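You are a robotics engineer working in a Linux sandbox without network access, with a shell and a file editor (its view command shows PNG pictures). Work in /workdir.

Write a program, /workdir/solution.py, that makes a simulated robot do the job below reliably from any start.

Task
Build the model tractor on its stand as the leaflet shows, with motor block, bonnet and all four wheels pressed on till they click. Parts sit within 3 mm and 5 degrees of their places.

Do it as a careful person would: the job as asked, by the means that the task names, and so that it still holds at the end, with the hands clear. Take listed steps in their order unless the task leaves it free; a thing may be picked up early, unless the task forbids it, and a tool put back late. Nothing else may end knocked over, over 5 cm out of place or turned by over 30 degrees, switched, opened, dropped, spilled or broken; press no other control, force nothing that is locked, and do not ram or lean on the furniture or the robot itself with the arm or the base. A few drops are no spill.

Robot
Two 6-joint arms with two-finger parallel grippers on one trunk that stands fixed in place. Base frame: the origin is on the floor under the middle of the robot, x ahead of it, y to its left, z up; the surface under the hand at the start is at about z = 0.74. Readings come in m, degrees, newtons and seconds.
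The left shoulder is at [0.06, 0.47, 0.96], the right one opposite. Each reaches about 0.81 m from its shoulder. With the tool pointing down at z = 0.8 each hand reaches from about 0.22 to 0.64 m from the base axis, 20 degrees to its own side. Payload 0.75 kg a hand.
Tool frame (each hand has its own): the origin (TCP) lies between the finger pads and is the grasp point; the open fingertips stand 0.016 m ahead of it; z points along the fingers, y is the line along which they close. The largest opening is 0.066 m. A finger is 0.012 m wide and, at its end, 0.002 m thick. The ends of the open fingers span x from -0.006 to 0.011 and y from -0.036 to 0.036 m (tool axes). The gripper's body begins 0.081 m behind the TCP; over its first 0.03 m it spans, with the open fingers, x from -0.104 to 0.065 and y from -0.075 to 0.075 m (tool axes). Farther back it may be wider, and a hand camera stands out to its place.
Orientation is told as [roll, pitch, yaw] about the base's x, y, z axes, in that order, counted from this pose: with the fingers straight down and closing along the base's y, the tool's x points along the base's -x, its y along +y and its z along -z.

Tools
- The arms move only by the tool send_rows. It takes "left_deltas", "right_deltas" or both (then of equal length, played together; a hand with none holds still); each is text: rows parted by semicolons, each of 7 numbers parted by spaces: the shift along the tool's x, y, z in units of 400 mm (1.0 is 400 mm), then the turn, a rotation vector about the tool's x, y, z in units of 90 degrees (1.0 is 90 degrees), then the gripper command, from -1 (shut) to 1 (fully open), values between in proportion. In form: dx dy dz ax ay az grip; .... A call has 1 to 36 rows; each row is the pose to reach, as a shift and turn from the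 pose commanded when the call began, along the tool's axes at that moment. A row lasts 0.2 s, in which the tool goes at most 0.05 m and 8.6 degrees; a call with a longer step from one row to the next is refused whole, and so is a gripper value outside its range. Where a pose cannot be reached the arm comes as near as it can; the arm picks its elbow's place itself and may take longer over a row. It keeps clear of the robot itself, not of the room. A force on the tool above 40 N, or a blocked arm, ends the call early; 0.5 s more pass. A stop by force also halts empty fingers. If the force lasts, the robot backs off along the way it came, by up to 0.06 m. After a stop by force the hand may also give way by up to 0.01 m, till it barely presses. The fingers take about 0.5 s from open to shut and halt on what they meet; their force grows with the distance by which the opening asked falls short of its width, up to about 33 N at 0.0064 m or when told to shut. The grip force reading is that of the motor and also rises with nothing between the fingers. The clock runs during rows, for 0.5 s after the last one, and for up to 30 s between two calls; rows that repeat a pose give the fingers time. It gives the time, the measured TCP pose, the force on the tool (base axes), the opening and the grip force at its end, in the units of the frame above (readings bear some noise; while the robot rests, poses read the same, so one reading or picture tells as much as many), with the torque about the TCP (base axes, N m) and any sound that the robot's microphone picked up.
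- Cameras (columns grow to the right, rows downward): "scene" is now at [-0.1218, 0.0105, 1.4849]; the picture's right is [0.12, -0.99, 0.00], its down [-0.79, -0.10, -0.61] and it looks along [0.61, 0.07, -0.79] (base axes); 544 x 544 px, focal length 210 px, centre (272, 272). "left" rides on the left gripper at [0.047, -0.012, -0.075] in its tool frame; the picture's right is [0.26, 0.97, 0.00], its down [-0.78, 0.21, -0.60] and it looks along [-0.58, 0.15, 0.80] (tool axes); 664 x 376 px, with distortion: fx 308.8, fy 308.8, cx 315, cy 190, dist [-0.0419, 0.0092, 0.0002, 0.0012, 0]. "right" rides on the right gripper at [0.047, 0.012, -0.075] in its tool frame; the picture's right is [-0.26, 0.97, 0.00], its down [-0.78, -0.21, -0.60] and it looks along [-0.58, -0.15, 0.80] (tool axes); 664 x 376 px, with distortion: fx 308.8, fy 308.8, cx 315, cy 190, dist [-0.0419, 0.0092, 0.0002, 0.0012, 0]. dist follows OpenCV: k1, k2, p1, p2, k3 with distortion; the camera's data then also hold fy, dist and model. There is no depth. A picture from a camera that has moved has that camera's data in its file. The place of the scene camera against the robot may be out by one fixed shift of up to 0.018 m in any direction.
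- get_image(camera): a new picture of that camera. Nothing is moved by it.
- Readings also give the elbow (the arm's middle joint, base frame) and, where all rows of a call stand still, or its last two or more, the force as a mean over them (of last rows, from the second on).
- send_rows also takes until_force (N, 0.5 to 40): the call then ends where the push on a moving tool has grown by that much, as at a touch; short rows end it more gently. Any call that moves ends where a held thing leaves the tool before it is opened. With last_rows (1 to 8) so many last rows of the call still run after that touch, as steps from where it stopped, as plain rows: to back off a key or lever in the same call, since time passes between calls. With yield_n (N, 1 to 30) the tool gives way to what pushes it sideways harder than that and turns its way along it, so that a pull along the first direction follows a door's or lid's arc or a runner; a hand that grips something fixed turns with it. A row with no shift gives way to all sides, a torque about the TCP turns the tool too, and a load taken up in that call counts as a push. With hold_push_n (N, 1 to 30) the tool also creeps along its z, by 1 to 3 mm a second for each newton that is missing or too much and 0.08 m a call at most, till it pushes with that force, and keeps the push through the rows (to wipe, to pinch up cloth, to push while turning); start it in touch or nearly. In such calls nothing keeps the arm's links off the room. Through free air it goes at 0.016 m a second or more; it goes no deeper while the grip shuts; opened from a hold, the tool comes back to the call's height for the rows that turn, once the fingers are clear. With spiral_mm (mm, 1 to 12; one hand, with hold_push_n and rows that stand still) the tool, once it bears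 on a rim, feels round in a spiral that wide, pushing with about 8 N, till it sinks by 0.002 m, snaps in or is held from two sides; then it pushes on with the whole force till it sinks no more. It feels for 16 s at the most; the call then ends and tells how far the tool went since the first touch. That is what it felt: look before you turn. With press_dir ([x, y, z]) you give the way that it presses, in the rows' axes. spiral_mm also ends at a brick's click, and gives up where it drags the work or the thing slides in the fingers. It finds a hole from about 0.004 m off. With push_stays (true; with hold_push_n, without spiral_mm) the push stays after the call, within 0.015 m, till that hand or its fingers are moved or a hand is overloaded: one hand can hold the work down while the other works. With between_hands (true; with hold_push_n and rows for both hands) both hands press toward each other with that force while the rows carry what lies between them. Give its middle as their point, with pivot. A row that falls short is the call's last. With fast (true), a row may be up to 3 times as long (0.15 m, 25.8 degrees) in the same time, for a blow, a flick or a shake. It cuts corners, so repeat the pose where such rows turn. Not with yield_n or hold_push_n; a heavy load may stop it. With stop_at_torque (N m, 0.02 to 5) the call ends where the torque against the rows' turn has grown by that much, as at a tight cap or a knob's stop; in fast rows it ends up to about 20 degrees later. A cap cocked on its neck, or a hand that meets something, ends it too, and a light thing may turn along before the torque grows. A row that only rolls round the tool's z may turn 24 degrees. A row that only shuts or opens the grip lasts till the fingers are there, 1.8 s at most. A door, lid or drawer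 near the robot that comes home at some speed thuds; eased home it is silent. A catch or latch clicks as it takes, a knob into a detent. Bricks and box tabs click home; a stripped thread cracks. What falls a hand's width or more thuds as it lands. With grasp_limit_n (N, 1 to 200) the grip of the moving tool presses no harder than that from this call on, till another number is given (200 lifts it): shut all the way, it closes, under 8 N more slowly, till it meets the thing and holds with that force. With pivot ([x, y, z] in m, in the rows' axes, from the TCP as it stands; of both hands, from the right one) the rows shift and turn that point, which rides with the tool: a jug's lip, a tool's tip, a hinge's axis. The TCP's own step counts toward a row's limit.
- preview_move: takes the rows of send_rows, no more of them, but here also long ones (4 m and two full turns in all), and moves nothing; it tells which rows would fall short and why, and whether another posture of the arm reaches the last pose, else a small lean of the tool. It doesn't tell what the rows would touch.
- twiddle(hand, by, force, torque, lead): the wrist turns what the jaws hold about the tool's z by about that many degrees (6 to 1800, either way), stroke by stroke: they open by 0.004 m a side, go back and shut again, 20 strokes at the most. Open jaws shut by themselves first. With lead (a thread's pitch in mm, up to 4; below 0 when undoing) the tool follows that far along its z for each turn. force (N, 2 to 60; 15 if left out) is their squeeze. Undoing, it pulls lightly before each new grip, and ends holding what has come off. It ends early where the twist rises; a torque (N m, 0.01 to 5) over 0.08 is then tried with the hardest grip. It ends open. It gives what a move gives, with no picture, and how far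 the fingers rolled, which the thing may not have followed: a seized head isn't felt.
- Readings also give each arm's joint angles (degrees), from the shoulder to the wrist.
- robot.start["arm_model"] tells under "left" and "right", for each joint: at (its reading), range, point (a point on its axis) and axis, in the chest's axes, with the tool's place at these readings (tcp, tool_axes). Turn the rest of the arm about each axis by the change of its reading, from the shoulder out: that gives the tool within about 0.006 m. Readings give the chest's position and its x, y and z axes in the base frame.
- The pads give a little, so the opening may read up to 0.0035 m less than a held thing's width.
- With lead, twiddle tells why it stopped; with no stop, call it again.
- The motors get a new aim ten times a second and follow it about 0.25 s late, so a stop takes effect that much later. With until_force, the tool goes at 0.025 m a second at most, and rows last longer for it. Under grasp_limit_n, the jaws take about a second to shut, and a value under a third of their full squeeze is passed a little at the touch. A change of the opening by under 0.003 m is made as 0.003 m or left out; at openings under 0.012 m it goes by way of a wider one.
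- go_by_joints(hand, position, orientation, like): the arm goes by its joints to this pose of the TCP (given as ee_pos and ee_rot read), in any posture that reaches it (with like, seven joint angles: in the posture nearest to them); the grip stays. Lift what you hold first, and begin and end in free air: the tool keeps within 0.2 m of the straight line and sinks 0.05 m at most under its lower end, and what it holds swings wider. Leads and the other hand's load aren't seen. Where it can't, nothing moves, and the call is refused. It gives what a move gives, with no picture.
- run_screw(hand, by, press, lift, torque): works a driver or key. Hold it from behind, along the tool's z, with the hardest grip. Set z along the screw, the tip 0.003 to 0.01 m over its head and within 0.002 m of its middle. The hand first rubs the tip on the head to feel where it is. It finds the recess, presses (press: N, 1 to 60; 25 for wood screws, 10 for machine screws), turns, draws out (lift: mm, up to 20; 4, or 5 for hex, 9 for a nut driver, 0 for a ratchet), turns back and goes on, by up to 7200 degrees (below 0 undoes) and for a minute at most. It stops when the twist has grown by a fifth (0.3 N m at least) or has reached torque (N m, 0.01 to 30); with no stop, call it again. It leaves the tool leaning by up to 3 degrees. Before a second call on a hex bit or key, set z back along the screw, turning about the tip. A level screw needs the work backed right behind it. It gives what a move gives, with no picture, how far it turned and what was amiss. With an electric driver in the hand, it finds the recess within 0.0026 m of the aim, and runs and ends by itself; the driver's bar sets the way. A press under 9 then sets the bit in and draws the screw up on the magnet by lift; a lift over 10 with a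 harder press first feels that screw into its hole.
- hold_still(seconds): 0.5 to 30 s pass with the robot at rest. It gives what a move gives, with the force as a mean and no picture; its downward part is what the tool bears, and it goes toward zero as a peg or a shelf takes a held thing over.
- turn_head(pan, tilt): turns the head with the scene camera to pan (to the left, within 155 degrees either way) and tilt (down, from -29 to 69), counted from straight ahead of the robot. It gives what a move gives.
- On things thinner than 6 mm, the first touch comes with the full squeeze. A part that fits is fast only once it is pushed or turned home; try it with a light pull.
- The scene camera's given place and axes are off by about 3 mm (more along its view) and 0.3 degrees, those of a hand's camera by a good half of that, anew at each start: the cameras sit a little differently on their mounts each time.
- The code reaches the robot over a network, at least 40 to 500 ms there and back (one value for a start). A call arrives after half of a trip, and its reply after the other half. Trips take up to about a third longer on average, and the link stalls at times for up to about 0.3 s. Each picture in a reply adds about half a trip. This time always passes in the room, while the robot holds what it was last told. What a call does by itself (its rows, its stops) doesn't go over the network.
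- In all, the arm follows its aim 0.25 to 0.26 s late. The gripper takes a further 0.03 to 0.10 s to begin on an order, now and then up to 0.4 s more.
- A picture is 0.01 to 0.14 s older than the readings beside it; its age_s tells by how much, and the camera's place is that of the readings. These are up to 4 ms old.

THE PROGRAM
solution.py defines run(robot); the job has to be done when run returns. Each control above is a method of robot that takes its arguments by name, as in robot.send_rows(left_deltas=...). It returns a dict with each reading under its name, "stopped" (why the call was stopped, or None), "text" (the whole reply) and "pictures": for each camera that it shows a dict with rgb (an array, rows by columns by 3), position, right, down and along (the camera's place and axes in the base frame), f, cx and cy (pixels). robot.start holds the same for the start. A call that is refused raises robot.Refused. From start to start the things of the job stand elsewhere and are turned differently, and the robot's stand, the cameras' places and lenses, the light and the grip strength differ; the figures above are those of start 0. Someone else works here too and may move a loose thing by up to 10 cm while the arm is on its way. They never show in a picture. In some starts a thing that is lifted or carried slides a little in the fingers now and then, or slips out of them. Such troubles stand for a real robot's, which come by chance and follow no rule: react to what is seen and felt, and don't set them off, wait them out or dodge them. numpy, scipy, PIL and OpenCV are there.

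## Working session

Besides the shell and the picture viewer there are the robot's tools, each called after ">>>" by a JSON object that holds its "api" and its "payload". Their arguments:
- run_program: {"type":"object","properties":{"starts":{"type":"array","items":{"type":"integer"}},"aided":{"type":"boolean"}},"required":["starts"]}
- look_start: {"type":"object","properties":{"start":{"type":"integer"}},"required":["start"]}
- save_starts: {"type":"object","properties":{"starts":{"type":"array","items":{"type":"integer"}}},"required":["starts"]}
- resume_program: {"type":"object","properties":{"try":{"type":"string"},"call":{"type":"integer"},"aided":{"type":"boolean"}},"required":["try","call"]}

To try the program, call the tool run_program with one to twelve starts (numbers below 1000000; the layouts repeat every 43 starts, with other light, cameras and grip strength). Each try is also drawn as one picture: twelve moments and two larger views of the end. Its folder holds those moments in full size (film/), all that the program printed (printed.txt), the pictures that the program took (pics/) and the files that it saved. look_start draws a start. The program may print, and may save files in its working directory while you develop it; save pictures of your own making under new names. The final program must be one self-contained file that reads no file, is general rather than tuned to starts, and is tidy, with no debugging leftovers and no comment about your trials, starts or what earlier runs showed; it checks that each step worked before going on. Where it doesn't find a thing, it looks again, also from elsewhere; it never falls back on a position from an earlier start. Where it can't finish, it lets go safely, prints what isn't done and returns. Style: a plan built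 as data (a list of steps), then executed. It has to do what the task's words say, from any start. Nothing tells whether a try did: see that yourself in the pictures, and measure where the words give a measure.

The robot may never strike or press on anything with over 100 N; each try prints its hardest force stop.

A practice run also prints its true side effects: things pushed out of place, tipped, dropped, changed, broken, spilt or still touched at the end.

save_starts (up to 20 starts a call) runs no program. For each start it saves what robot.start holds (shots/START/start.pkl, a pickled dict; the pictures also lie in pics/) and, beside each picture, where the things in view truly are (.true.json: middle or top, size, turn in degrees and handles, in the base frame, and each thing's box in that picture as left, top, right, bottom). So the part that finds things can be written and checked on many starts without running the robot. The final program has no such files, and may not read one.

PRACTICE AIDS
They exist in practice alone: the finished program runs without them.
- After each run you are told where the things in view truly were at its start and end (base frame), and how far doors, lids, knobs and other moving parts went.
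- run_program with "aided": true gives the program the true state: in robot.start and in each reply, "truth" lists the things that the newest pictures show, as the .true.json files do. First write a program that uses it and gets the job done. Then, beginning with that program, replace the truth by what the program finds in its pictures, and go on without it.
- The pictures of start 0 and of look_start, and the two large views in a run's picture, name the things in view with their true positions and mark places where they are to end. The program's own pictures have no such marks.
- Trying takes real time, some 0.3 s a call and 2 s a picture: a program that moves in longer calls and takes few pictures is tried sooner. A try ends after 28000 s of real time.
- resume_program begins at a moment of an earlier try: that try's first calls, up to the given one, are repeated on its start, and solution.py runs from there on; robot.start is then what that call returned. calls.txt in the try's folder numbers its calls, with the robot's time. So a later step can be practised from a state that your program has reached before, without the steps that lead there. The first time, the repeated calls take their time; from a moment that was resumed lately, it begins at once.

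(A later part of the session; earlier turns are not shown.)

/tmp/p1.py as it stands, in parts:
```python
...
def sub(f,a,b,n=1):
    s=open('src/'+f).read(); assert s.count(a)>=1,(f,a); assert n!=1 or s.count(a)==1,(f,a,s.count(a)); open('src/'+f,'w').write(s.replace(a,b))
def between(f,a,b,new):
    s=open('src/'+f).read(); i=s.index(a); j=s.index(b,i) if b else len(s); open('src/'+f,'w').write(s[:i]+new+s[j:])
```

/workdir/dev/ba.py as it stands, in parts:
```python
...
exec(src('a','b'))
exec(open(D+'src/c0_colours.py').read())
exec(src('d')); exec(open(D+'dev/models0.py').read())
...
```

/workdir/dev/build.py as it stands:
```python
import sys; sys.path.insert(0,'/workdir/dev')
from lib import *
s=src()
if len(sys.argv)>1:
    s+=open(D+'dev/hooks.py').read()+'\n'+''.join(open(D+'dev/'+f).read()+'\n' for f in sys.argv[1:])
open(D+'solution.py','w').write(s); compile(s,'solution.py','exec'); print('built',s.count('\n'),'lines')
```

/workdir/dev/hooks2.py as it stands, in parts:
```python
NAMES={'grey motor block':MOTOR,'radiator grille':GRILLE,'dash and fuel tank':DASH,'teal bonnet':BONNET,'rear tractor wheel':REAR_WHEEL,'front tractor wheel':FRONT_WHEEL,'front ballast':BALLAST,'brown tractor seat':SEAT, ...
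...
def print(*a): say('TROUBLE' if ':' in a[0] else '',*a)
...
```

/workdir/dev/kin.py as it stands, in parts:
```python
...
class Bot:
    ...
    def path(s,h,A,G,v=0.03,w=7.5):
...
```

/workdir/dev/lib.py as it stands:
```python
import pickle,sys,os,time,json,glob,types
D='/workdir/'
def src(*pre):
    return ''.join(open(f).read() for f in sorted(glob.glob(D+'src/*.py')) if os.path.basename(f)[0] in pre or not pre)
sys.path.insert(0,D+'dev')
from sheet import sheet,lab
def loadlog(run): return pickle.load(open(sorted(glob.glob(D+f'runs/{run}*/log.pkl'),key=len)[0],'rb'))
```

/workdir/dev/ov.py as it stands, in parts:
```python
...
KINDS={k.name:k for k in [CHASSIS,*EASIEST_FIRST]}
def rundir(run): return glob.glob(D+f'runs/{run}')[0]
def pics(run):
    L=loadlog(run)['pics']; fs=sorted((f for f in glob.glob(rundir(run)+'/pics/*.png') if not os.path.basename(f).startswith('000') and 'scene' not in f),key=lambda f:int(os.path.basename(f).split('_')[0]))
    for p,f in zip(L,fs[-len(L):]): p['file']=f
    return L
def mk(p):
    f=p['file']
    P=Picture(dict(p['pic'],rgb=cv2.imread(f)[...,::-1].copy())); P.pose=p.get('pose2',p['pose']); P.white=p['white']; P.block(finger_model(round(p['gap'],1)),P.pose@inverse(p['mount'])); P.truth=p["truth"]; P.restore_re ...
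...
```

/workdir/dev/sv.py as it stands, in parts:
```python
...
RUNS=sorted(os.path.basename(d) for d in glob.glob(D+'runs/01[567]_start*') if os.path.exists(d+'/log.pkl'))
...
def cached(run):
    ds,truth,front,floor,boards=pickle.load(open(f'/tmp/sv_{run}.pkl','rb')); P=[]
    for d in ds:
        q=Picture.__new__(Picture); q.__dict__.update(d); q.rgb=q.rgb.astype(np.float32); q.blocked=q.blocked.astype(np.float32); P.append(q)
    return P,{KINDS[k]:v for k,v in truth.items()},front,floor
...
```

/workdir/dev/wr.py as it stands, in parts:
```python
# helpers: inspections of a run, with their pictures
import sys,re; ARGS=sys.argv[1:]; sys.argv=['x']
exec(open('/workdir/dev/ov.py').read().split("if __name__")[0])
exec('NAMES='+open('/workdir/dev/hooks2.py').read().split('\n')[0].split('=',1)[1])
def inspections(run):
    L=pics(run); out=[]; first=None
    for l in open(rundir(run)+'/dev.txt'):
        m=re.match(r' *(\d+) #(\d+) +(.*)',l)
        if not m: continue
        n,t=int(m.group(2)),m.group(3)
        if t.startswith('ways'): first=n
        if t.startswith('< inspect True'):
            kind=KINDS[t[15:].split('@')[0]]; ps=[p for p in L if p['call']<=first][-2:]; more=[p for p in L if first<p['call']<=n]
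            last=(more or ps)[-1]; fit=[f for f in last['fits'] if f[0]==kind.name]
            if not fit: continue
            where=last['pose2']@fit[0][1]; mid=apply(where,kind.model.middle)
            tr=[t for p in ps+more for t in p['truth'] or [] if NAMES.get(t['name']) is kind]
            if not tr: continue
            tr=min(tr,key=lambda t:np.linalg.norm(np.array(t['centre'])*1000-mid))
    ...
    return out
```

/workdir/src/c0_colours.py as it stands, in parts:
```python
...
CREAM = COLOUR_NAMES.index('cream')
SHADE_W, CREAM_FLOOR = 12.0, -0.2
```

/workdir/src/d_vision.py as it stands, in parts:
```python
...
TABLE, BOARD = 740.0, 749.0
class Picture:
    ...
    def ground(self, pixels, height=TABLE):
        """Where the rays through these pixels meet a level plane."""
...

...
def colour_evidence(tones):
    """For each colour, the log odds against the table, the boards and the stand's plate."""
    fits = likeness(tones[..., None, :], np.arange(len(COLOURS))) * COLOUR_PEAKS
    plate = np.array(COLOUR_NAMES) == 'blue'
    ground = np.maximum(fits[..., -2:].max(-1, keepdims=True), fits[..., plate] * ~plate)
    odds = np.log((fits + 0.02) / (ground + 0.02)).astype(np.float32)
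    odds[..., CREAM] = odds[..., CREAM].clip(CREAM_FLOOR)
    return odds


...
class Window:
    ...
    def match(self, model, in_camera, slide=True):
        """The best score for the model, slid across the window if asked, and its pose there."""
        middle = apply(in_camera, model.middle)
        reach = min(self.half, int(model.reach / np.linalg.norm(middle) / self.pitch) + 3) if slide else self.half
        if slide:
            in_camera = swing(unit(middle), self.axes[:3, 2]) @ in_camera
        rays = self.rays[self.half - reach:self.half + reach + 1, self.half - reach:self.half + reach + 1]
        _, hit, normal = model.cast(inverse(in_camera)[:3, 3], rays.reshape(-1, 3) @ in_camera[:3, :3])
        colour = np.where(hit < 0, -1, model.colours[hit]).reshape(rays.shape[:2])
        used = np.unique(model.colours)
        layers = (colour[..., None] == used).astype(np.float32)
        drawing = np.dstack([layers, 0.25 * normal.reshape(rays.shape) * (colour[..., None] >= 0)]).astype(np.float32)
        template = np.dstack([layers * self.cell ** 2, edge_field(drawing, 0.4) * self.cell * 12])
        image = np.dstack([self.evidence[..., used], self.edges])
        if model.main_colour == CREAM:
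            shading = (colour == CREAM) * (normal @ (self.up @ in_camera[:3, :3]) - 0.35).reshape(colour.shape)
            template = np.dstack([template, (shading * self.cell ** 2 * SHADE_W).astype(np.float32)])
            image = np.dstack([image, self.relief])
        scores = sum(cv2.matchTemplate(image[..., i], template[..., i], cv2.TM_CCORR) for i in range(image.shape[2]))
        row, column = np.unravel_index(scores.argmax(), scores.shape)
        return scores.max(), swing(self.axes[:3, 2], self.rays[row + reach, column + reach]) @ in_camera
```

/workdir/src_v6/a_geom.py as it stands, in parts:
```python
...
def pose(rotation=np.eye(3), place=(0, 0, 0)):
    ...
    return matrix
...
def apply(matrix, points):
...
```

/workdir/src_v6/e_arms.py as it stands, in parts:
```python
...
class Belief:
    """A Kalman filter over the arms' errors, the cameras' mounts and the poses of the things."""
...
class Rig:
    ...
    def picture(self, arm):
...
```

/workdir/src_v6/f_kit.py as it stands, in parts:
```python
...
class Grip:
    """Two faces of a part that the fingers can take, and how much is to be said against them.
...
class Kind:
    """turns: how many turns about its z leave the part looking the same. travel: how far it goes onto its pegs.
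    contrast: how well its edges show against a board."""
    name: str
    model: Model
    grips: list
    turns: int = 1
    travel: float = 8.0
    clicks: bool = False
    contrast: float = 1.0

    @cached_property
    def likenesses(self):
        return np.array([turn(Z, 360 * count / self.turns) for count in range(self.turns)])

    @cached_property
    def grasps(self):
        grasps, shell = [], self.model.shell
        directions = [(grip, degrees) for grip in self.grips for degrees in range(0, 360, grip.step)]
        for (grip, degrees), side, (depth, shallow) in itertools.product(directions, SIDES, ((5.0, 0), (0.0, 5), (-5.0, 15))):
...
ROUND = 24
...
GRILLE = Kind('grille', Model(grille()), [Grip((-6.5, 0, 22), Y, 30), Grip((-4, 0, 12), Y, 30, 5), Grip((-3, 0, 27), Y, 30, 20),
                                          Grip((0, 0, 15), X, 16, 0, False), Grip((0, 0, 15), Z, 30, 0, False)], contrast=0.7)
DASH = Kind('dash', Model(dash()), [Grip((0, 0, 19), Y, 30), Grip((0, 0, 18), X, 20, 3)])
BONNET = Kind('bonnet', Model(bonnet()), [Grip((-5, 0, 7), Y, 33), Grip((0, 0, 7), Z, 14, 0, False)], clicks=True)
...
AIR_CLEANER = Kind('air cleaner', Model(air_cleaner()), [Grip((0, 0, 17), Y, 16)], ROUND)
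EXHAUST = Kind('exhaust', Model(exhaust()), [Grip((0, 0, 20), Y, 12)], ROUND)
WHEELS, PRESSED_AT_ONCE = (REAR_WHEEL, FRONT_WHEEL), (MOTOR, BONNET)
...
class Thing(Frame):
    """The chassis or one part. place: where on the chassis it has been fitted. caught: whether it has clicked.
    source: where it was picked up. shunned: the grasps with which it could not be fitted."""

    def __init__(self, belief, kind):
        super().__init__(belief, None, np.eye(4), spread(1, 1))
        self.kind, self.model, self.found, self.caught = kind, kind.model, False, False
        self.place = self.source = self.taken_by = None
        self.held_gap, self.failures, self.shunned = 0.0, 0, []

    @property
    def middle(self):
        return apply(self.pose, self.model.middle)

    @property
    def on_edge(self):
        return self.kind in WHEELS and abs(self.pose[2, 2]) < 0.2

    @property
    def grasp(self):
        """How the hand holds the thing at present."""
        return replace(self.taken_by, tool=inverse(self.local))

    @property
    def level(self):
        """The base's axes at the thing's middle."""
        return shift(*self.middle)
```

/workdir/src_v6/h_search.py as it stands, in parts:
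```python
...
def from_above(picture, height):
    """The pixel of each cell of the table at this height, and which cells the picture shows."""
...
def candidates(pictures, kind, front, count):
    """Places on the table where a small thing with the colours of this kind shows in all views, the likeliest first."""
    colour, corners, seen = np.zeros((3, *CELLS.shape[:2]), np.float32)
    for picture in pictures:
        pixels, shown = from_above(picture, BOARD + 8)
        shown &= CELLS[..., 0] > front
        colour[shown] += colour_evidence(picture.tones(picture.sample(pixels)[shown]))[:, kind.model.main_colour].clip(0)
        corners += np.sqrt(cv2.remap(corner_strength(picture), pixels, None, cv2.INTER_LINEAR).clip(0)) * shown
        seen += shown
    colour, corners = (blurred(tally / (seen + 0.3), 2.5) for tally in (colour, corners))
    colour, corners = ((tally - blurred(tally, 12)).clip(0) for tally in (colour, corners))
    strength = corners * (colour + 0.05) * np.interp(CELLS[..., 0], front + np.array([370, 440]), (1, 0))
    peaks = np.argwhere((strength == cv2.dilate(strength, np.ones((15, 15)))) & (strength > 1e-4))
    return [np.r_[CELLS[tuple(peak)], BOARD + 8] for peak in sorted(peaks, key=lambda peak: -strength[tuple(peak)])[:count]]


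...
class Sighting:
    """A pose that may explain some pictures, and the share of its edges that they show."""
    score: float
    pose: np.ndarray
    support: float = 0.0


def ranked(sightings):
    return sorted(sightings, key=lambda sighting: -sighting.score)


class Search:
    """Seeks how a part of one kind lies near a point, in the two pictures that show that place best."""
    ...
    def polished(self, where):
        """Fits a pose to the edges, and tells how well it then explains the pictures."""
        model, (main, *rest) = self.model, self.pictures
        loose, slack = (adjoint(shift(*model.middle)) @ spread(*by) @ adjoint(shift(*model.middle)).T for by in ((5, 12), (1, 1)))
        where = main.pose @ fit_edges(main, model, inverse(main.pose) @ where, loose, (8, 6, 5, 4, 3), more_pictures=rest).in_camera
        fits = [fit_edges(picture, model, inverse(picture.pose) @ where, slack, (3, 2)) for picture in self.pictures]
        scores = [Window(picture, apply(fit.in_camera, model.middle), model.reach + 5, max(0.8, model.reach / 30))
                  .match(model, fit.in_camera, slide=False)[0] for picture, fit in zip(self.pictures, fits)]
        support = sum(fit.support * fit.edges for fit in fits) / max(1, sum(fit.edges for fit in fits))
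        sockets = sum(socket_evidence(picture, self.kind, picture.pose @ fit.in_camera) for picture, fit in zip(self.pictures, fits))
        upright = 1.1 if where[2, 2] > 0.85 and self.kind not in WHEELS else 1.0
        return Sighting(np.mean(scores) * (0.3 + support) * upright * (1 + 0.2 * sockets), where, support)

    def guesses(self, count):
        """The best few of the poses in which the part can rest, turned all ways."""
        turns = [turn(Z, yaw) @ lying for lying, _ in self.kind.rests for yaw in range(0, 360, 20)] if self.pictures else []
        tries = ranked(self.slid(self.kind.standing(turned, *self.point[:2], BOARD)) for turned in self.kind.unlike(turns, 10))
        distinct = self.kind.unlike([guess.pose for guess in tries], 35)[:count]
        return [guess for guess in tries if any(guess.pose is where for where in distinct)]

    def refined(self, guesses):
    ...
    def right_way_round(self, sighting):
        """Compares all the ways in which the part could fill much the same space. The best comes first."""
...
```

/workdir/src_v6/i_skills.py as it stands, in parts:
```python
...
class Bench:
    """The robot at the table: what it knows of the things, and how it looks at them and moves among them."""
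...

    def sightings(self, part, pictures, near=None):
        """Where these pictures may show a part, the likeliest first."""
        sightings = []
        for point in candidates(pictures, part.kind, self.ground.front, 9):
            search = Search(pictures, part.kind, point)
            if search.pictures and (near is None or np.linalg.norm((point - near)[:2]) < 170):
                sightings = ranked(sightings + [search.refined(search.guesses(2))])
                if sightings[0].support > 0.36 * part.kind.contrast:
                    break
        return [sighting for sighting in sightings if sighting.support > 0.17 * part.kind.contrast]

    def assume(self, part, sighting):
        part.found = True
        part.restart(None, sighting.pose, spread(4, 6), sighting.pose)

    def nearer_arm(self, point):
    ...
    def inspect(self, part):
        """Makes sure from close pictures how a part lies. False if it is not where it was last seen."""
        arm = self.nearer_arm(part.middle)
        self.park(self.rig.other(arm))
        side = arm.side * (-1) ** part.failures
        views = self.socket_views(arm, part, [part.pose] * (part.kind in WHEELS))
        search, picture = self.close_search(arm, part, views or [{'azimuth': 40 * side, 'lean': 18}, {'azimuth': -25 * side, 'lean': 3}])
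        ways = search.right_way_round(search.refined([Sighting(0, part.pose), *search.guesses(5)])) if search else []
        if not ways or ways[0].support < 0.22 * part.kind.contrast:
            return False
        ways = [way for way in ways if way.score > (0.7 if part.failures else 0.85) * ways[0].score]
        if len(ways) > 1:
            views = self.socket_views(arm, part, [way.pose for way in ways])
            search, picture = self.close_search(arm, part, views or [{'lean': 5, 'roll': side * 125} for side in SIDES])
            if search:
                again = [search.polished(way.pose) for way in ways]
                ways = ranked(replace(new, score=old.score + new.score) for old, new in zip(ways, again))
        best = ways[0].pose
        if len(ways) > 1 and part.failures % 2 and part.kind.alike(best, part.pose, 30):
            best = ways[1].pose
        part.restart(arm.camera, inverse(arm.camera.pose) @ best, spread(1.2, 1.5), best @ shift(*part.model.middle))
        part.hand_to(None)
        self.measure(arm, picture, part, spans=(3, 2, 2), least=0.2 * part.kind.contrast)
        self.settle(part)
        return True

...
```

```bash
cd /workdir; export OMP_NUM_THREADS=1 OPENBLAS_NUM_THREADS=1
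cat > dev/cu.py <<'EOF'
# close-ups of grille and exhaust, rescored
exec(open('/workdir/dev/wr.py').read())
runs=sorted(os.path.basename(d) for d in glob.glob(D+'runs/01[567]_start*') if os.path.exists(d+'/log.pkl'))[int(ARGS[0])::2]
for run in runs:
    L=None; first=None
    for l in open(rundir(run)+'/dev.txt'):
        m=re.match(r' *(\d+) #(\d+) +(.*)',l)
        if not m: continue
        n,t=int(m.group(2)),m.group(3)
        if t.startswith('ways'): first=n
        m=re.match(r'< inspect (True|False) (grille|exhaust)@\[(.*?)\]',t)
        if m and first:
            L=L or pics(run); kind=KINDS[m.group(2)]; c=np.array(m.group(3).split(),float); ps=[p for p in L if p['call']<=first][-2:]; first=None
            s=Search([mk(p) for p in ps],kind,c)
            if len(s.pictures)<2: continue
            w=s.right_way_round(s.refined(s.guesses(5)))[0]; mid=apply(w.pose,kind.model.middle)
            e=min([np.linalg.norm((mid-np.array(x['centre'])*1000)[:2]) for p in ps for x in p['truth'] or [] if NAMES.get(x['name']) is kind]+[999])
            print(kind.name,'TRUE ' if e<15 else 'FALSE','%5.0f %.2f'%(w.score,w.support),'up %.1f'%w.pose[2,2],'low %.0f'%apply(w.pose,kind.model.extremes)[:,2].min(),run,n,m.group(1),flush=True)
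        if t.startswith('< inspect'): first=None
EOF
python3 dev/build.py >/dev/null; (python3 dev/cu.py 0 > /tmp/o0 2>&1 & python3 dev/cu.py 1 > /tmp/o1 2>&1; wait); sort /tmp/o0 /tmp/o1 | awk '{print}' | cut -c1-70 | pr -2 -t -w 150
```

```text
exhaust FALSE	  6 0.09 up -0.1 low 744 017_start54 906 False		   grille FALSE	 1305 0.23 up -1.0 low 719 017_start82 192 False
exhaust FALSE	256 0.17 up -0.2 low 747 017_start54 902 False		   grille FALSE	 1367 0.20 up -0.9 low 700 017_start54 199 True
exhaust FALSE	319 0.15 up -0.3 low 743 017_start54 886 False		   grille FALSE	 1372 0.31 up -1.0 low 714 017_start82 182 True
exhaust FALSE	404 0.28 up -0.0 low 758 017_start64 869 True		   grille FALSE	 1473 0.30 up -1.0 low 720 017_start82 218 True
exhaust FALSE	419 0.21 up -0.0 low 741 017_start54 898 False		   grille FALSE	 1589 0.33 up -1.0 low 718 017_start82 228 True
exhaust FALSE	421 0.15 up -0.2 low 742 017_start64 882 False		   grille FALSE	 1679 0.33 up -1.0 low 717 017_start82 208 True
exhaust FALSE	526 0.19 up -0.2 low 729 017_start73 951 False		   grille FALSE	 1714 0.30 up -1.0 low 718 017_start49 206 True
exhaust FALSE	567 0.21 up 0.0 low 736 017_start64 824 False		   grille FALSE	 1765 0.26 up -1.0 low 720 017_start54 173 True
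exhaust FALSE	591 0.29 up -0.6 low 744 017_start64 836 True		   grille FALSE	 1863 0.36 up -1.0 low 717 017_start49 194 True
exhaust FALSE	648 0.34 up -0.4 low 749 017_start64 850 True		   grille FALSE	 2094 0.26 up -1.0 low 719 017_start49 183 True
exhaust FALSE	651 0.21 up 0.5 low 685 017_start53 659 True		   grille TRUE	 1613 0.29 up 1.0 low 750 015_start28 168 True
exhaust FALSE	703 0.22 up -0.1 low 699 017_start53 649 True		   grille TRUE	 1678 0.36 up 1.0 low 749 015_start4 168 True
exhaust FALSE	852 0.21 up -0.1 low 709 017_start53 669 True		   grille TRUE	 1942 0.34 up -0.0 low 744 017_start73 350 True
exhaust FALSE	860 0.30 up 0.0 low 720 017_start64 894 True		   grille TRUE	 2035 0.30 up 0.0 low 749 017_start73 374 True
exhaust FALSE	900 0.32 up -0.1 low 746 017_start60 770 True		   grille TRUE	 2081 0.32 up 1.0 low 749 017_start73 394 True
exhaust FALSE	926 0.29 up -0.0 low 689 017_start53 679 True		   grille TRUE	 2107 0.30 up 1.0 low 749 015_start28 151 True
exhaust FALSE	981 0.38 up -0.2 low 733 017_start60 813 True		   grille TRUE	 2145 0.31 up 1.0 low 748 017_start64 265 True
exhaust FALSE	989 0.34 up 0.0 low 706 017_start60 836 True		   grille TRUE	 2277 0.35 up 1.0 low 748 015_start12 150 True
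exhaust FALSE  1182 0.36 up -0.1 low 740 017_start60 794 True		   grille TRUE	 2309 0.34 up 1.0 low 747 017_start64 154 True
exhaust TRUE   1004 0.44 up 1.0 low 749 017_start61 829 True		   grille TRUE	 2346 0.34 up 1.0 low 747 016_start19 172 True
exhaust TRUE   1005 0.43 up 1.0 low 750 017_start67 733 True		   grille TRUE	 2440 0.35 up 1.0 low 749 015_start4 153 True
exhaust TRUE   1061 0.47 up 1.0 low 750 017_start61 743 True		   grille TRUE	 2444 0.33 up 1.0 low 748 017_start56 171 True
exhaust TRUE   1064 0.48 up 1.0 low 741 016_start5 369 True		   grille TRUE	 2450 0.34 up 1.0 low 747 015_start19 149 True
exhaust TRUE   1166 0.48 up 1.0 low 750 017_start56 818 True		   grille TRUE	 2462 0.46 up 1.0 low 748 017_start58 143 True
exhaust TRUE   1373 0.58 up 1.0 low 741 017_start54 942 True		   grille TRUE	 2493 0.43 up 1.0 low 749 017_start44 176 False
exhaust TRUE   1419 0.57 up 1.0 low 741 017_start58 1093 True		   grille TRUE	 2495 0.33 up 1.0 low 748 016_start7 208 True
exhaust TRUE   1424 0.58 up 1.0 low 741 016_start19 316 True		   grille TRUE	 2504 0.41 up 1.0 low 748 015_start3 156 True
exhaust TRUE   1542 0.59 up 1.0 low 740 017_start73 963 True		   grille TRUE	 2534 0.39 up 1.0 low 748 017_start58 163 True
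grille FALSE   387 0.12 up 0.0 low 761 017_start73 282 False		   grille TRUE	 2583 0.40 up 1.0 low 748 016_start5 179 True
grille FALSE   510 0.11 up 0.9 low 758 017_start67 184 True		   grille TRUE	 2601 0.36 up 1.0 low 746 015_start9 130 True
grille FALSE   542 0.07 up -0.2 low 745 017_start67 161 True		   grille TRUE	 2667 0.38 up 1.0 low 748 015_start4 241 True
grille FALSE   570 0.14 up 0.3 low 735 017_start73 278 False		   grille TRUE	 2668 0.52 up 1.0 low 749 015_start38 148 True
grille FALSE   578 0.13 up 0.3 low 744 017_start67 144 True		   grille TRUE	 2694 0.36 up 1.0 low 749 015_start0 132 True
grille FALSE   594 0.09 up 0.0 low 759 017_start67 199 True		   grille TRUE	 2718 0.43 up 1.0 low 748 017_start44 188 True
grille FALSE   767 0.12 up -0.1 low 768 017_start49 151 False		   grille TRUE	 2793 0.38 up 1.0 low 748 015_start26 128 True
grille FALSE   770 0.15 up -0.1 low 757 017_start64 230 False		   grille TRUE	 2936 0.34 up 1.0 low 749 017_start53 152 True
grille FALSE   837 0.13 up -0.0 low 762 017_start49 163 False		   grille TRUE	 2981 0.48 up 1.0 low 750 017_start60 144 True
grille FALSE   879 0.16 up 1.0 low 745 017_start54 183 True		   grille TRUE	 3134 0.55 up 1.0 low 750 015_start38 163 True
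grille FALSE   885 0.16 up -0.1 low 737 017_start73 252 True		   grille TRUE	 3213 0.44 up 1.0 low 749 017_start61 152 True
grille FALSE   925 0.21 up 1.0 low 754 017_start82 170 False		   grille TRUE	 3213 0.47 up 1.0 low 747 017_start44 158 True
grille FALSE   973 0.15 up 0.1 low 734 017_start73 274 False		   grille TRUE	 3283 0.47 up -0.0 low 739 016_start5 138 True
grille FALSE   989 0.24 up -0.9 low 728 017_start49 167 True		   grille TRUE	 3292 0.47 up -0.0 low 739 015_start5 140 True
grille FALSE  1039 0.17 up 1.0 low 687 017_start73 326 True		   grille TRUE	 3372 0.46 up -0.0 low 739 015_start5 160 True
grille FALSE  1044 0.15 up 0.1 low 735 017_start73 317 False		   grille TRUE	 3442 0.39 up 0.0 low 748 016_start7 188 True
grille FALSE  1051 0.16 up 0.1 low 735 017_start73 262 False		   grille TRUE	 4117 0.40 up -0.0 low 749 016_start5 159 True
grille FALSE  1216 0.18 up -1.0 low 747 017_start54 161 True		   grille TRUE	 4144 0.43 up -0.0 low 738 016_start7 168 True
grille FALSE  1242 0.14 up -1.0 low 719 017_start73 334 False		   grille TRUE	 4740 0.48 up -0.0 low 739 015_start5 148 True
```

```bash
cd /workdir; export OMP_NUM_THREADS=1 OPENBLAS_NUM_THREADS=1; cp -r src src_v7
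cat > /tmp/e.py <<'EOF'
exec(open('/tmp/p1.py').read())
sub('c0_colours.py',"SHADE_W, CREAM_FLOOR = 12.0, -0.2\n","")
sub('d_vision.py',"odds[..., CREAM].clip(CREAM_FLOOR)","odds[..., CREAM].clip(-0.2)")
sub('d_vision.py',"self.cell ** 2 * SHADE_W","self.cell ** 2 * 12")
sub('d_vision.py','''"""For each colour, the log odds against the table, the boards and the stand's plate."""''','''"""For each colour, the log odds against the table, the boards and the stand's plate. Cream may look just like a board."""''')
sub('f_kit.py','''    contrast: how well its edges show against a board."""''','''    contrast: how well its edges show against a board. showing: the height at which it stands out most from above."""''')
sub('f_kit.py',"    contrast: float = 1.0\n","    contrast: float = 1.0\n    showing: float = 8.0\n")
sub('f_kit.py',"""Grip((0, 0, 15), X, 16, 0, False), Grip((0, 0, 15), Z, 30, 0, False)], contrast=0.7)""","""Grip((0, 0, 15), X, 16, 0, False), Grip((0, 0, 15), Z, 30, 0, False)],
              contrast=0.7, showing=26.0)""")
sub('f_kit.py',"[Grip((0, 0, 20), Y, 12)], ROUND)","[Grip((0, 0, 20), Y, 12)], ROUND, showing=22.0)")
sub('h_search.py',"from_above(picture, BOARD + 8)\n        shown &=","from_above(picture, BOARD + kind.showing)\n        shown &=")
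sub('h_search.py',"""kind.model.main_colour].clip(0)
""","""kind.model.main_colour].clip(0)
        if kind.model.main_colour == CREAM:
            colour += 10 * (cv2.remap(picture.relief, pixels, None, cv2.INTER_LINEAR) - 0.1).clip(0) * shown
""")
sub('h_search.py',"""    support: float = 0.0

""","""    support: float = 0.0

    @property
    def clarity(self):
        return self.score * self.support

""")
sub('h_search.py',"""        return Sighting(np.mean(scores) * (0.3 + support) * upright * (1 + 0.2 * sockets), where, support)""",
"""        sunk = max(0, TABLE - 5 - apply(where, model.extremes)[:, 2].min())
        return Sighting(np.mean(scores) * (0.3 + support) * upright * (1 + 0.2 * sockets) / (1 + (sunk / 12) ** 2), where, support)""")
sub('h_search.py','''turned all ways."""''','''turned all ways, and the best upright one."""''')
sub('h_search.py',"""35)[:count]
""","""35)[:count]
        distinct += [guess.pose for guess in tries if guess.pose[2, 2] > 0.85 and self.kind not in WHEELS][:1]
""")
between('i_skills.py',"    def sightings(self","    def assume(",'''    def sightings(self, part, pictures, near=None):
        """Where these pictures may show a part, the likeliest first. Places where it was sought in vain count less."""
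        def worth(sighting):
            return sighting.clarity * 0.5 ** part.misses_near(sighting.pose)

        sightings = []
        for point in candidates(pictures, part.kind, self.ground.front, 12):
            search = Search(pictures, part.kind, point)
            if search.pictures and (near is None or np.linalg.norm((point - near)[:2]) < 170):
                sightings = sorted(sightings + [search.refined(search.guesses(2))], key=worth, reverse=True)
                if sightings[0].support > 0.36 * part.kind.contrast and worth(sightings[0]) > 650:
                    break
        return [sighting for sighting in sightings if sighting.support > 0.17 * part.kind.contrast]

''')
sub('i_skills.py',"""        if not ways or ways[0].support < 0.22 * part.kind.contrast:
            return False
""","""        if not ways or ways[0].clarity * 0.7 ** part.misses_near(ways[0].pose) < 380 * 0.8 ** part.failures:
            part.misses.append(part.middle)
            return False
""")
sub('f_kit.py','''shunned: the grasps with which it could not be fitted."""''','''shunned: the grasps with which it could not be fitted.
    misses: the points where it was sought in vain."""''')
sub('f_kit.py',"self.held_gap, self.failures, self.shunned = 0.0, 0, []\n","""self.held_gap, self.failures, self.shunned, self.misses = 0.0, 0, [], []

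    def misses_near(self, where):
        return sum(np.linalg.norm((apply(where, self.model.middle) - miss)[:2]) < 25 for miss in self.misses)
""")
EOF
python3 /tmp/e.py; python3 dev/build.py >/dev/null
cat > dev/sv8.py <<'EOF'
exec(open('/workdir/dev/sv.py').read())
kind=KINDS[ARGS[0]]
class Fake: pass
for run in RUNS[int(ARGS[1])::2]:
    P,truth,front,floor=cached(run)
    if kind not in truth: continue
    b=Fake(); b.ground=Fake(); b.ground.front=front; part=Thing(Belief(),kind); t0=time.process_time()
    S=Bench.sightings(b,part,P); t=truth[kind][0]
    print(run[1:3],run[9:],'t',t.get('tilt'),len(S),*['%s%.0f/%.2f%s'%('*' if np.linalg.norm(apply(r.pose,kind.model.middle)-t['c'])<15 else '',r.clarity,r.support,'U' if r.pose[2,2]>.85 else '') for r in S[:4]],'cpu %.0f'%(time.process_time()-t0),flush=True)
EOF
for k in exhaust grille; do (python3 dev/sv8.py $k 0 > /tmp/o0 2>&1 & python3 dev/sv8.py $k 1 > /tmp/o1 2>&1; wait); sort /tmp/o0 /tmp/o1 > /tmp/r_$k; done; pr -m -t -w 170 /tmp/r_exhaust /tmp/r_grille | expand | sed 's/   */  /g'
```

```text
15 0 t 0 11 *637/0.57U 231/0.33 200/0.27 194/0.34 cpu 19  15 0 t 0 2 *951/0.37U 45/0.28 cpu 8
15 12 t 0 10 *563/0.52U 380/0.34 222/0.33 221/0.28 cpu 17  15 12 t 0 1 *1042/0.43U cpu 4
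15 19 t 0 5 *1101/0.67U 221/0.27 131/0.23 67/0.20 cpu 7  15 19 t 0 9 *547/0.30U 264/0.30 147/0.20 97/0.18U cpu 32
15 26 t 0 10 *548/0.57U *547/0.56U 218/0.32 208/0.32 cpu 14  15 26 t 0 5 *523/0.28U 310/0.28U 197/0.26U 161/0.20U cpu 32
15 28 t 0 11 *429/0.52U 368/0.42 281/0.36 207/0.28 cpu 13  15 28 t 0 1 *849/0.34U cpu 4
15 3 t 0 6 *813/0.60U 187/0.28 114/0.22 110/0.26 cpu 7  15 3 t 0 1 *1100/0.41U cpu 4
15 33 t 0 1 *834/0.60U cpu 3  15 33 t 0 1 *912/0.40U cpu 3
15 36 t 0 11 *470/0.47U 286/0.35 263/0.36 241/0.27 cpu 16  15 36 t 0 1 *1346/0.43U cpu 4
15 38 t 0 3 *940/0.63U 218/0.26 153/0.25U cpu 5  15 38 t 0 2 *1583/0.54U 209/0.25 cpu 5
15 4 t 0 6 *1136/0.64U 358/0.33U 212/0.30 144/0.21 cpu 7  15 4 t 0 1 *953/0.38U cpu 3
15 5 t 0 10 *443/0.49U 441/0.37 229/0.32 199/0.27 cpu 15  15 5 t 90 4 *1374/0.39 297/0.28 239/0.28 127/0.12 cpu 11
15 9 t 0 10 287/0.37 *266/0.45U 264/0.37 215/0.31 cpu 16  15 9 t 0 1 *1004/0.38U cpu 3
16 0 t 0 11 *638/0.56U 224/0.32 203/0.34 192/0.26 cpu 14  16 0 t 0 1 *969/0.37U cpu 3
16 12 t 0 10 *558/0.50U 406/0.35 217/0.30 214/0.26 cpu 12  16 12 t 0 1 *1080/0.43U cpu 3
16 14 t 0 12 *600/0.50U 315/0.30 223/0.27 220/0.33 cpu 18  16 14 t 0 1 *947/0.39U cpu 3
16 19 t 0 5 *1080/0.66U 233/0.28 139/0.26 64/0.19 cpu 9  16 19 t 0 9 *639/0.30U 225/0.28 134/0.19 95/0.30U cpu 33
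16 2 t 0 4 *726/0.61U 195/0.27 162/0.24 122/0.25 cpu 5  16 2 t 0 5 *411/0.25U 261/0.20 165/0.22 127/0.18U cpu 27
16 26 t 0 11 *579/0.56U *565/0.55U 391/0.36 233/0.34 cpu 16  16 26 t 0 5 *486/0.27U 294/0.32U 172/0.19U 159/0.22U cpu 28
16 3 t 0 6 *823/0.61U 181/0.28 109/0.21 88/0.22 cpu 9  16 3 t 0 1 *1088/0.41U cpu 4
16 33 t 0 1 *818/0.60U cpu 2  16 33 t 0 1 *821/0.38U cpu 4
16 5 t 0 10 *482/0.51U 444/0.37 212/0.28 210/0.31 cpu 17  16 5 t 90 4 *1210/0.38 276/0.27 214/0.26 133/0.13 cpu 11
16 7 t 0 11 559/0.45 *494/0.51U 244/0.28U 215/0.36 cpu 15  16 7 t 90 1 *2250/0.52 cpu 4
16 8 t 90 11 231/0.35 219/0.31 *195/0.35 141/0.27 cpu 15  16 8 t 27 3 *1045/0.49U 127/0.12U 34/0.20U cpu 10
16 9 t 0 9 261/0.37 *246/0.42U 215/0.29 138/0.27 cpu 17  16 9 t 0 1 *952/0.37U cpu 4
17 44 t 0 11 *475/0.48U 375/0.38 360/0.35 264/0.38 cpu 15  17 44 t 0 7 *506/0.43U 290/0.32U 186/0.22 122/0.19U cpu 35
17 49 t 0 11 *514/0.51U 432/0.34 231/0.27 197/0.33 cpu 17  17 49 t 0 7 *533/0.26U 245/0.26 223/0.19 205/0.26 cpu 37
17 53 t 0 5 *1188/0.67U 512/0.46 346/0.33 140/0.23 cpu 10  17 53 t 0 1 *864/0.31U cpu 5
17 54 t 0 4 *1208/0.70U 259/0.28 241/0.30 94/0.21 cpu 5  17 54 t 0 6 *440/0.26U 261/0.23 116/0.15 110/0.14 cpu 33
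17 56 t 0 11 *561/0.53U 238/0.29 207/0.30 192/0.23 cpu 15  17 56 t 0 1 *727/0.33U cpu 4
17 58 t 0 7 *752/0.60U 374/0.33 215/0.25 168/0.31 cpu 11  17 58 t 0 3 *1159/0.45U 261/0.28 253/0.29 cpu 9
17 60 t 0 4 *791/0.60U 531/0.49 353/0.42 220/0.29 cpu 8  17 60 t 0 1 *1103/0.46U cpu 4
17 61 t 0 8 *632/0.54U 298/0.29U 183/0.27 172/0.27 cpu 18  17 61 t 0 1 *1292/0.41U cpu 4
17 64 t 0 5 *804/0.63U 274/0.35 183/0.33 117/0.26 cpu 11  17 64 t 0 1 *961/0.39U cpu 4
17 67 t 0 12 *349/0.45U 296/0.29 279/0.30 239/0.34 cpu 18  17 67 t 0 1 *973/0.39U cpu 4
17 73 t 0 3 *798/0.63U 379/0.42 133/0.22 cpu 4  17 73 t 0 6 *605/0.31U 243/0.23 114/0.15U 74/0.13 cpu 32
17 82 t 0 4 *916/0.64U 221/0.28 61/0.23 39/0.30 cpu 6  17 82 t 0 8 *431/0.27U 221/0.26 213/0.26 199/0.22U cpu 34
```

```bash
cd /workdir; cat dev/lg.sh; dev/lg.sh 017_start58 470 545 'creep|grip' 190
```

```text
#!/bin/bash
# lg.sh RUN a b [grep -v pattern]: log lines for calls a..b
awk -v a=$2 -v b=$3 '{n=substr($2,2)+0; if ($2 ~ /^#/ && n>=a && n<=b) print}' /workdir/runs/$1/dev.txt | grep -vE "${4:- saw |creep|grip|CHECKP}" | sed -E 's/^ *[0-9]+ //; s/  +/ /g; s/\[ /[/g; s/ \]/]/g; s/([0-9])\.([] ])/\1\2/g; s/ cpu[0-9.]+//' | cut -c1-${5:-210}
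#470 saw r front wheel 0.47 172 [-0.1 0.1 -0] [0 0.1 -0.2]
#470 saw r chassis 0.3 231 [1.1 -0.7 0.6] [0.2 0.1 -0.5]
#470 f.watch True [0.7 1.1 1] r[-1.8 -1 -0.1] F [2 0 7] 
#470 f.slide_on True [0.7 1.1 1] r[-1.8 -1 -0.1] F [2 0 7] 
#474 saw r chassis 0.26 479 [-0.3 -0.3 -0.1] [0.1 0 0.1]
#474 saw r front wheel 0.46 139 [0.9 1 1.6] [-0.3 -0.6 -0]
#474 < sits True front wheel@[415 -60 788] tilt91 yaw-180 TRUE[-5 3 0] tilt91 yaw-90
#474 CHECKPOINT 10 474
#474 ===== 11 press the front wheels home
#474 bearing left [58.27 35.97 48] 2 (array([0 , -0.77, -0.64]), array([0 , 0.6, -0.8]))
#474 bearing right [58.95 -36.02 47.98] 2 (array([-0 , 0.77, -0.64]), array([0 , -0.6, -0.8]))
#474 bearing left [58.95 -36.02 47.98] inf None
#474 bearing right [58.27 35.97 48] inf None
#477 saw l chassis 0.25 499 [-1.4 -0.1 0.8] [-0.2 -0.1 -0.1]
#483 saw r chassis 0.26 570 [0.7 0.9 0.3] [0.3 -0.1 -0]
#487 together [425.8 41.4 781.3] F[-4 12 4] [419.2 -71.1 782.1] F[-7 -11 3] clicks 4
#488 together [426.2 41 781.4] F[-4 12 3] [419.2 -71 782] F[-4 -14 3] clicks 4
#489 together [425.9 40.3 782.1] F[0 13 2] [419.2 -70.9 782.3] F[-3 -17 3] clicks 4
#490 >> heard: snap
#490 together [426 39.9 782.4] F[-3 18 2] [419.7 -69.7 783.2] F[-2 -18 3] clicks 5
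#491 together [427.2 39.4 783.3] F[-2 21 3] [420.1 -69.7 783.3] F[-2 -22 2] clicks 5
#492 together [427.2 39.2 783.7] F[-4 24 2] [420.2 -69.7 783.4] F[-3 -25 4] clicks 5
#493 >> stopped in row 6 (left hand): the arm was blocked (hand on something outside); the commanded pose is now the measured one
#493 together [427.2 39.6 783.2] F[-1 2 -0] [420.6 -69.7 783.5] F[-1 0 1] clicks 5
#494 together [434.7 45.3 782.7] F[1 -1 -2] [426 -75.2 782.2] F[4 2 -3] clicks 5
#502 saw l chassis 0.35 1056 [0.7 0.6 -0] [0.1 -0 0.5]
#502 < refind_chassis
#502 TROUBLE press the front wheels home: not both wheels have clicked
#506 saw r chassis 0.33 1020 [0.6 0.7 -0.7] [-0.1 -0.1 -0.1]
#506 < refind_chassis
#506 bearing left [58.27 35.97 48] 2 (array([-0 , -0.77, -0.64]), array([-0 , 0.6, -0.8]))
#506 bearing right [58.95 -36.02 47.98] 2 (array([-0 , 0.77, -0.64]), array([0 , -0.6, -0.8]))
#506 bearing left [58.95 -36.02 47.98] inf None
#506 bearing right [58.27 35.97 48] inf None
#509 saw l chassis 0.28 522 [-1.8 -1.3 0.6] [-0.2 0 -0.2]
#515 saw r chassis 0.28 574 [-0.7 0.6 -0.2] [0.1 0.3 -0.2]
#519 together [420.6 40.2 781] F[-2 9 2] [418.7 -70.2 782] F[-0 -7 3] clicks 5
#520 together [421.8 40 781.3] F[-4 13 3] [418.9 -70.2 781.9] F[-2 -11 2] clicks 5
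#521 together [422.7 39.7 781.9] F[-2 16 3] [418.5 -70.2 781.7] F[0 -13 2] clicks 5
#522 together [422.8 39.6 782.4] F[-4 19 2] [418.5 -70.2 781.7] F[-1 -17 2] clicks 5
#523 together [422.6 39.5 782.7] F[-5 23 3] [418.6 -70.1 781.8] F[-5 -23 2] clicks 5
#524 together [423.1 39.5 782.8] F[-3 25 1] [418.8 -70.1 781.9] F[0 -22 1] clicks 5
#525 together [424.3 39.3 783.4] F[-1 27 2] [418.6 -70.2 782] F[0 -25 1] clicks 5
#526 >> stopped in row 3 (left hand): the arm was blocked (hand on something outside); the commanded pose is now the measured one
#526 together [424 39.8 782.9] F[-1 1 1] [419.3 -70.1 781.8] F[0 -1 -0] clicks 5
#527 together [429.8 45.6 782] F[-1 0 -2] [424.8 -76.2 780.5] F[4 3 -4] clicks 5
#535 saw l chassis 0.35 1052 [1 -0.2 -0.3] [0.1 -0 0.3]
#535 < refind_chassis
#535 TROUBLE press the front wheels home: not both wheels have clicked
#539 saw r chassis 0.33 1023 [0.5 1 -0.7] [-0.1 -0.1 -0.1]
#539 < refind_chassis
#539 bearing left [58.27 35.97 48] 2 (array([-0 , -0.77, -0.64]), array([-0 , 0.6, -0.8]))
#539 bearing right [58.95 -36.02 47.98] 2 (array([-0 , 0.77, -0.64]), array([0 , -0.6, -0.8]))
#539 bearing left [58.95 -36.02 47.98] inf None
#539 bearing right [58.27 35.97 48] inf None
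#542 saw l chassis 0.29 506 [-1.4 -1.6 0.7] [-0.2 -0 -0.3]
```

```bash
cd /workdir; for r in 49:560:640 56:470:560 61:500:560 67:455:510 82:470:520; do IFS=: read s a b <<< "$r"; echo "== $s"; dev/lg.sh 017_start$s $a $b 'creep|grip|saw|inf None|refind|CHECKP' 150 | awk '/===== 11/{p=1} /===== 12/{p=0} p'; done
```

```text
== 49
== 56
== 61
== 67
== 82
#486 ===== 11 press the front wheels home
#486 bearing left [58.27 -35.97 48] 2 (array([0 , 0.77, -0.64]), array([-0 , -0.6, -0.8]))
#486 TROUBLE press the front wheels home: the hands cannot reach both hubs
#490 bearing left [58.27 -35.97 48] 2 (array([0 , 0.77, -0.64]), array([-0 , -0.6, -0.8]))
#490 TROUBLE press the front wheels home: the hands cannot reach both hubs
#492 bearing left [58.27 -35.97 48] 2 (array([0 , 0.77, -0.64]), array([-0 , -0.6, -0.8]))
#492 TROUBLE press the front wheels home: the hands cannot reach both hubs
#494 bearing left [58.27 -35.97 48] 2 (array([0 , 0.77, -0.64]), array([-0 , -0.6, -0.8]))
#494 TROUBLE press the front wheels home: the hands cannot reach both hubs
#496 FAILED press the front wheels home
#497 END ['fit the grille', 'press the front wheels home']
#497 real 3023.54 cpu 442.79
```

```bash
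cd /workdir; ls runs/017_start58 runs/017_start58/* | head -40; cat dev/ov.py | head -60
```

```text
runs/017_start58/calls.txt
runs/017_start58/ck_1006.pkl
runs/017_start58/ck_1035.pkl
runs/017_start58/ck_1061.pkl
runs/017_start58/ck_1088.pkl
runs/017_start58/ck_1135.pkl
runs/017_start58/ck_138.pkl
runs/017_start58/ck_186.pkl
runs/017_start58/ck_214.pkl
runs/017_start58/ck_270.pkl
runs/017_start58/ck_305.pkl
runs/017_start58/ck_362.pkl
runs/017_start58/ck_386.pkl
runs/017_start58/ck_415.pkl
runs/017_start58/ck_474.pkl
runs/017_start58/ck_57.pkl
runs/017_start58/ck_603.pkl
runs/017_start58/ck_79.pkl
runs/017_start58/ck_908.pkl
runs/017_start58/ck_938.pkl
runs/017_start58/ck_963.pkl
runs/017_start58/dev.txt
runs/017_start58/film.png
runs/017_start58/log.pkl
runs/017_start58/printed.txt
runs/017_start58/solution.py

runs/017_start58:
calls.txt
ck_1006.pkl
ck_1035.pkl
ck_1061.pkl
ck_1088.pkl
ck_1135.pkl
ck_138.pkl
ck_186.pkl
ck_214.pkl
ck_270.pkl
ck_305.pkl
ck_362.pkl
# ov.py RUN 'calls' cols width [raw]
import sys; sys.path.insert(0,'/workdir/dev')
from lib import *
exec(src()); np.set_printoptions(precision=1,suppress=True,linewidth=170)
KINDS={k.name:k for k in [CHASSIS,*EASIEST_FIRST]}
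def rundir(run): return glob.glob(D+f'runs/{run}')[0]
def pics(run):
    L=loadlog(run)['pics']; fs=sorted((f for f in glob.glob(rundir(run)+'/pics/*.png') if not os.path.basename(f).startswith('000') and 'scene' not in f),key=lambda f:int(os.path.basename(f).split('_')[0]))
    for p,f in zip(L,fs[-len(L):]): p['file']=f
    return L
def mk(p):
    f=p['file']
    P=Picture(dict(p['pic'],rgb=cv2.imread(f)[...,::-1].copy())); P.pose=p.get('pose2',p['pose']); P.white=p['white']; P.block(finger_model(round(p['gap'],1)),P.pose@inverse(p['mount'])); P.truth=p["truth"]; P.restore_red(); return P
def model_of(name,fitted):
    m=KINDS[name].model
    return Model(m.solids+[s.at(pl) for n,pl in fitted for s in KINDS[n].model.solids]) if fitted else m
def overlay(P,items,k=2):
    im=cv2.resize((255*(P.rgb[...,::-1].clip(0,255)/255)**.7).astype(np.uint8),None,fx=k,fy=k,interpolation=cv2.INTER_CUBIC)
    for model,inc,col in items:
        e=visible_edges(P,model,inc,spacing=3.5)
        for q in P.project(apply(inc,e.points)): cv2.circle(im,tuple(np.rint(((q+.5)*k-.5)*8).astype(int).tolist()),8,col,-1,cv2.LINE_AA,3)
    return im
if __name__=='__main__':
    run=sys.argv[1]; L={p['call']:p for p in pics(run)}; ims=[]
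    for c in eval(sys.argv[2]):
        if c not in L: continue
        p=L[c]; P=mk(p)
        items=[] if len(sys.argv)>5 else [(model_of(n,f),after,((0,255,0) if n=='chassis' else (255,0,255)) if r else (0,0,255)) for n,before,after,r,f in p.get('tried',[])]
        ims.append(lab(overlay(P,items)[::-1,::-1].copy(),f"{c} {p['cam']}"))
    sheet(ims,int(sys.argv[3]),int(sys.argv[4]))
```

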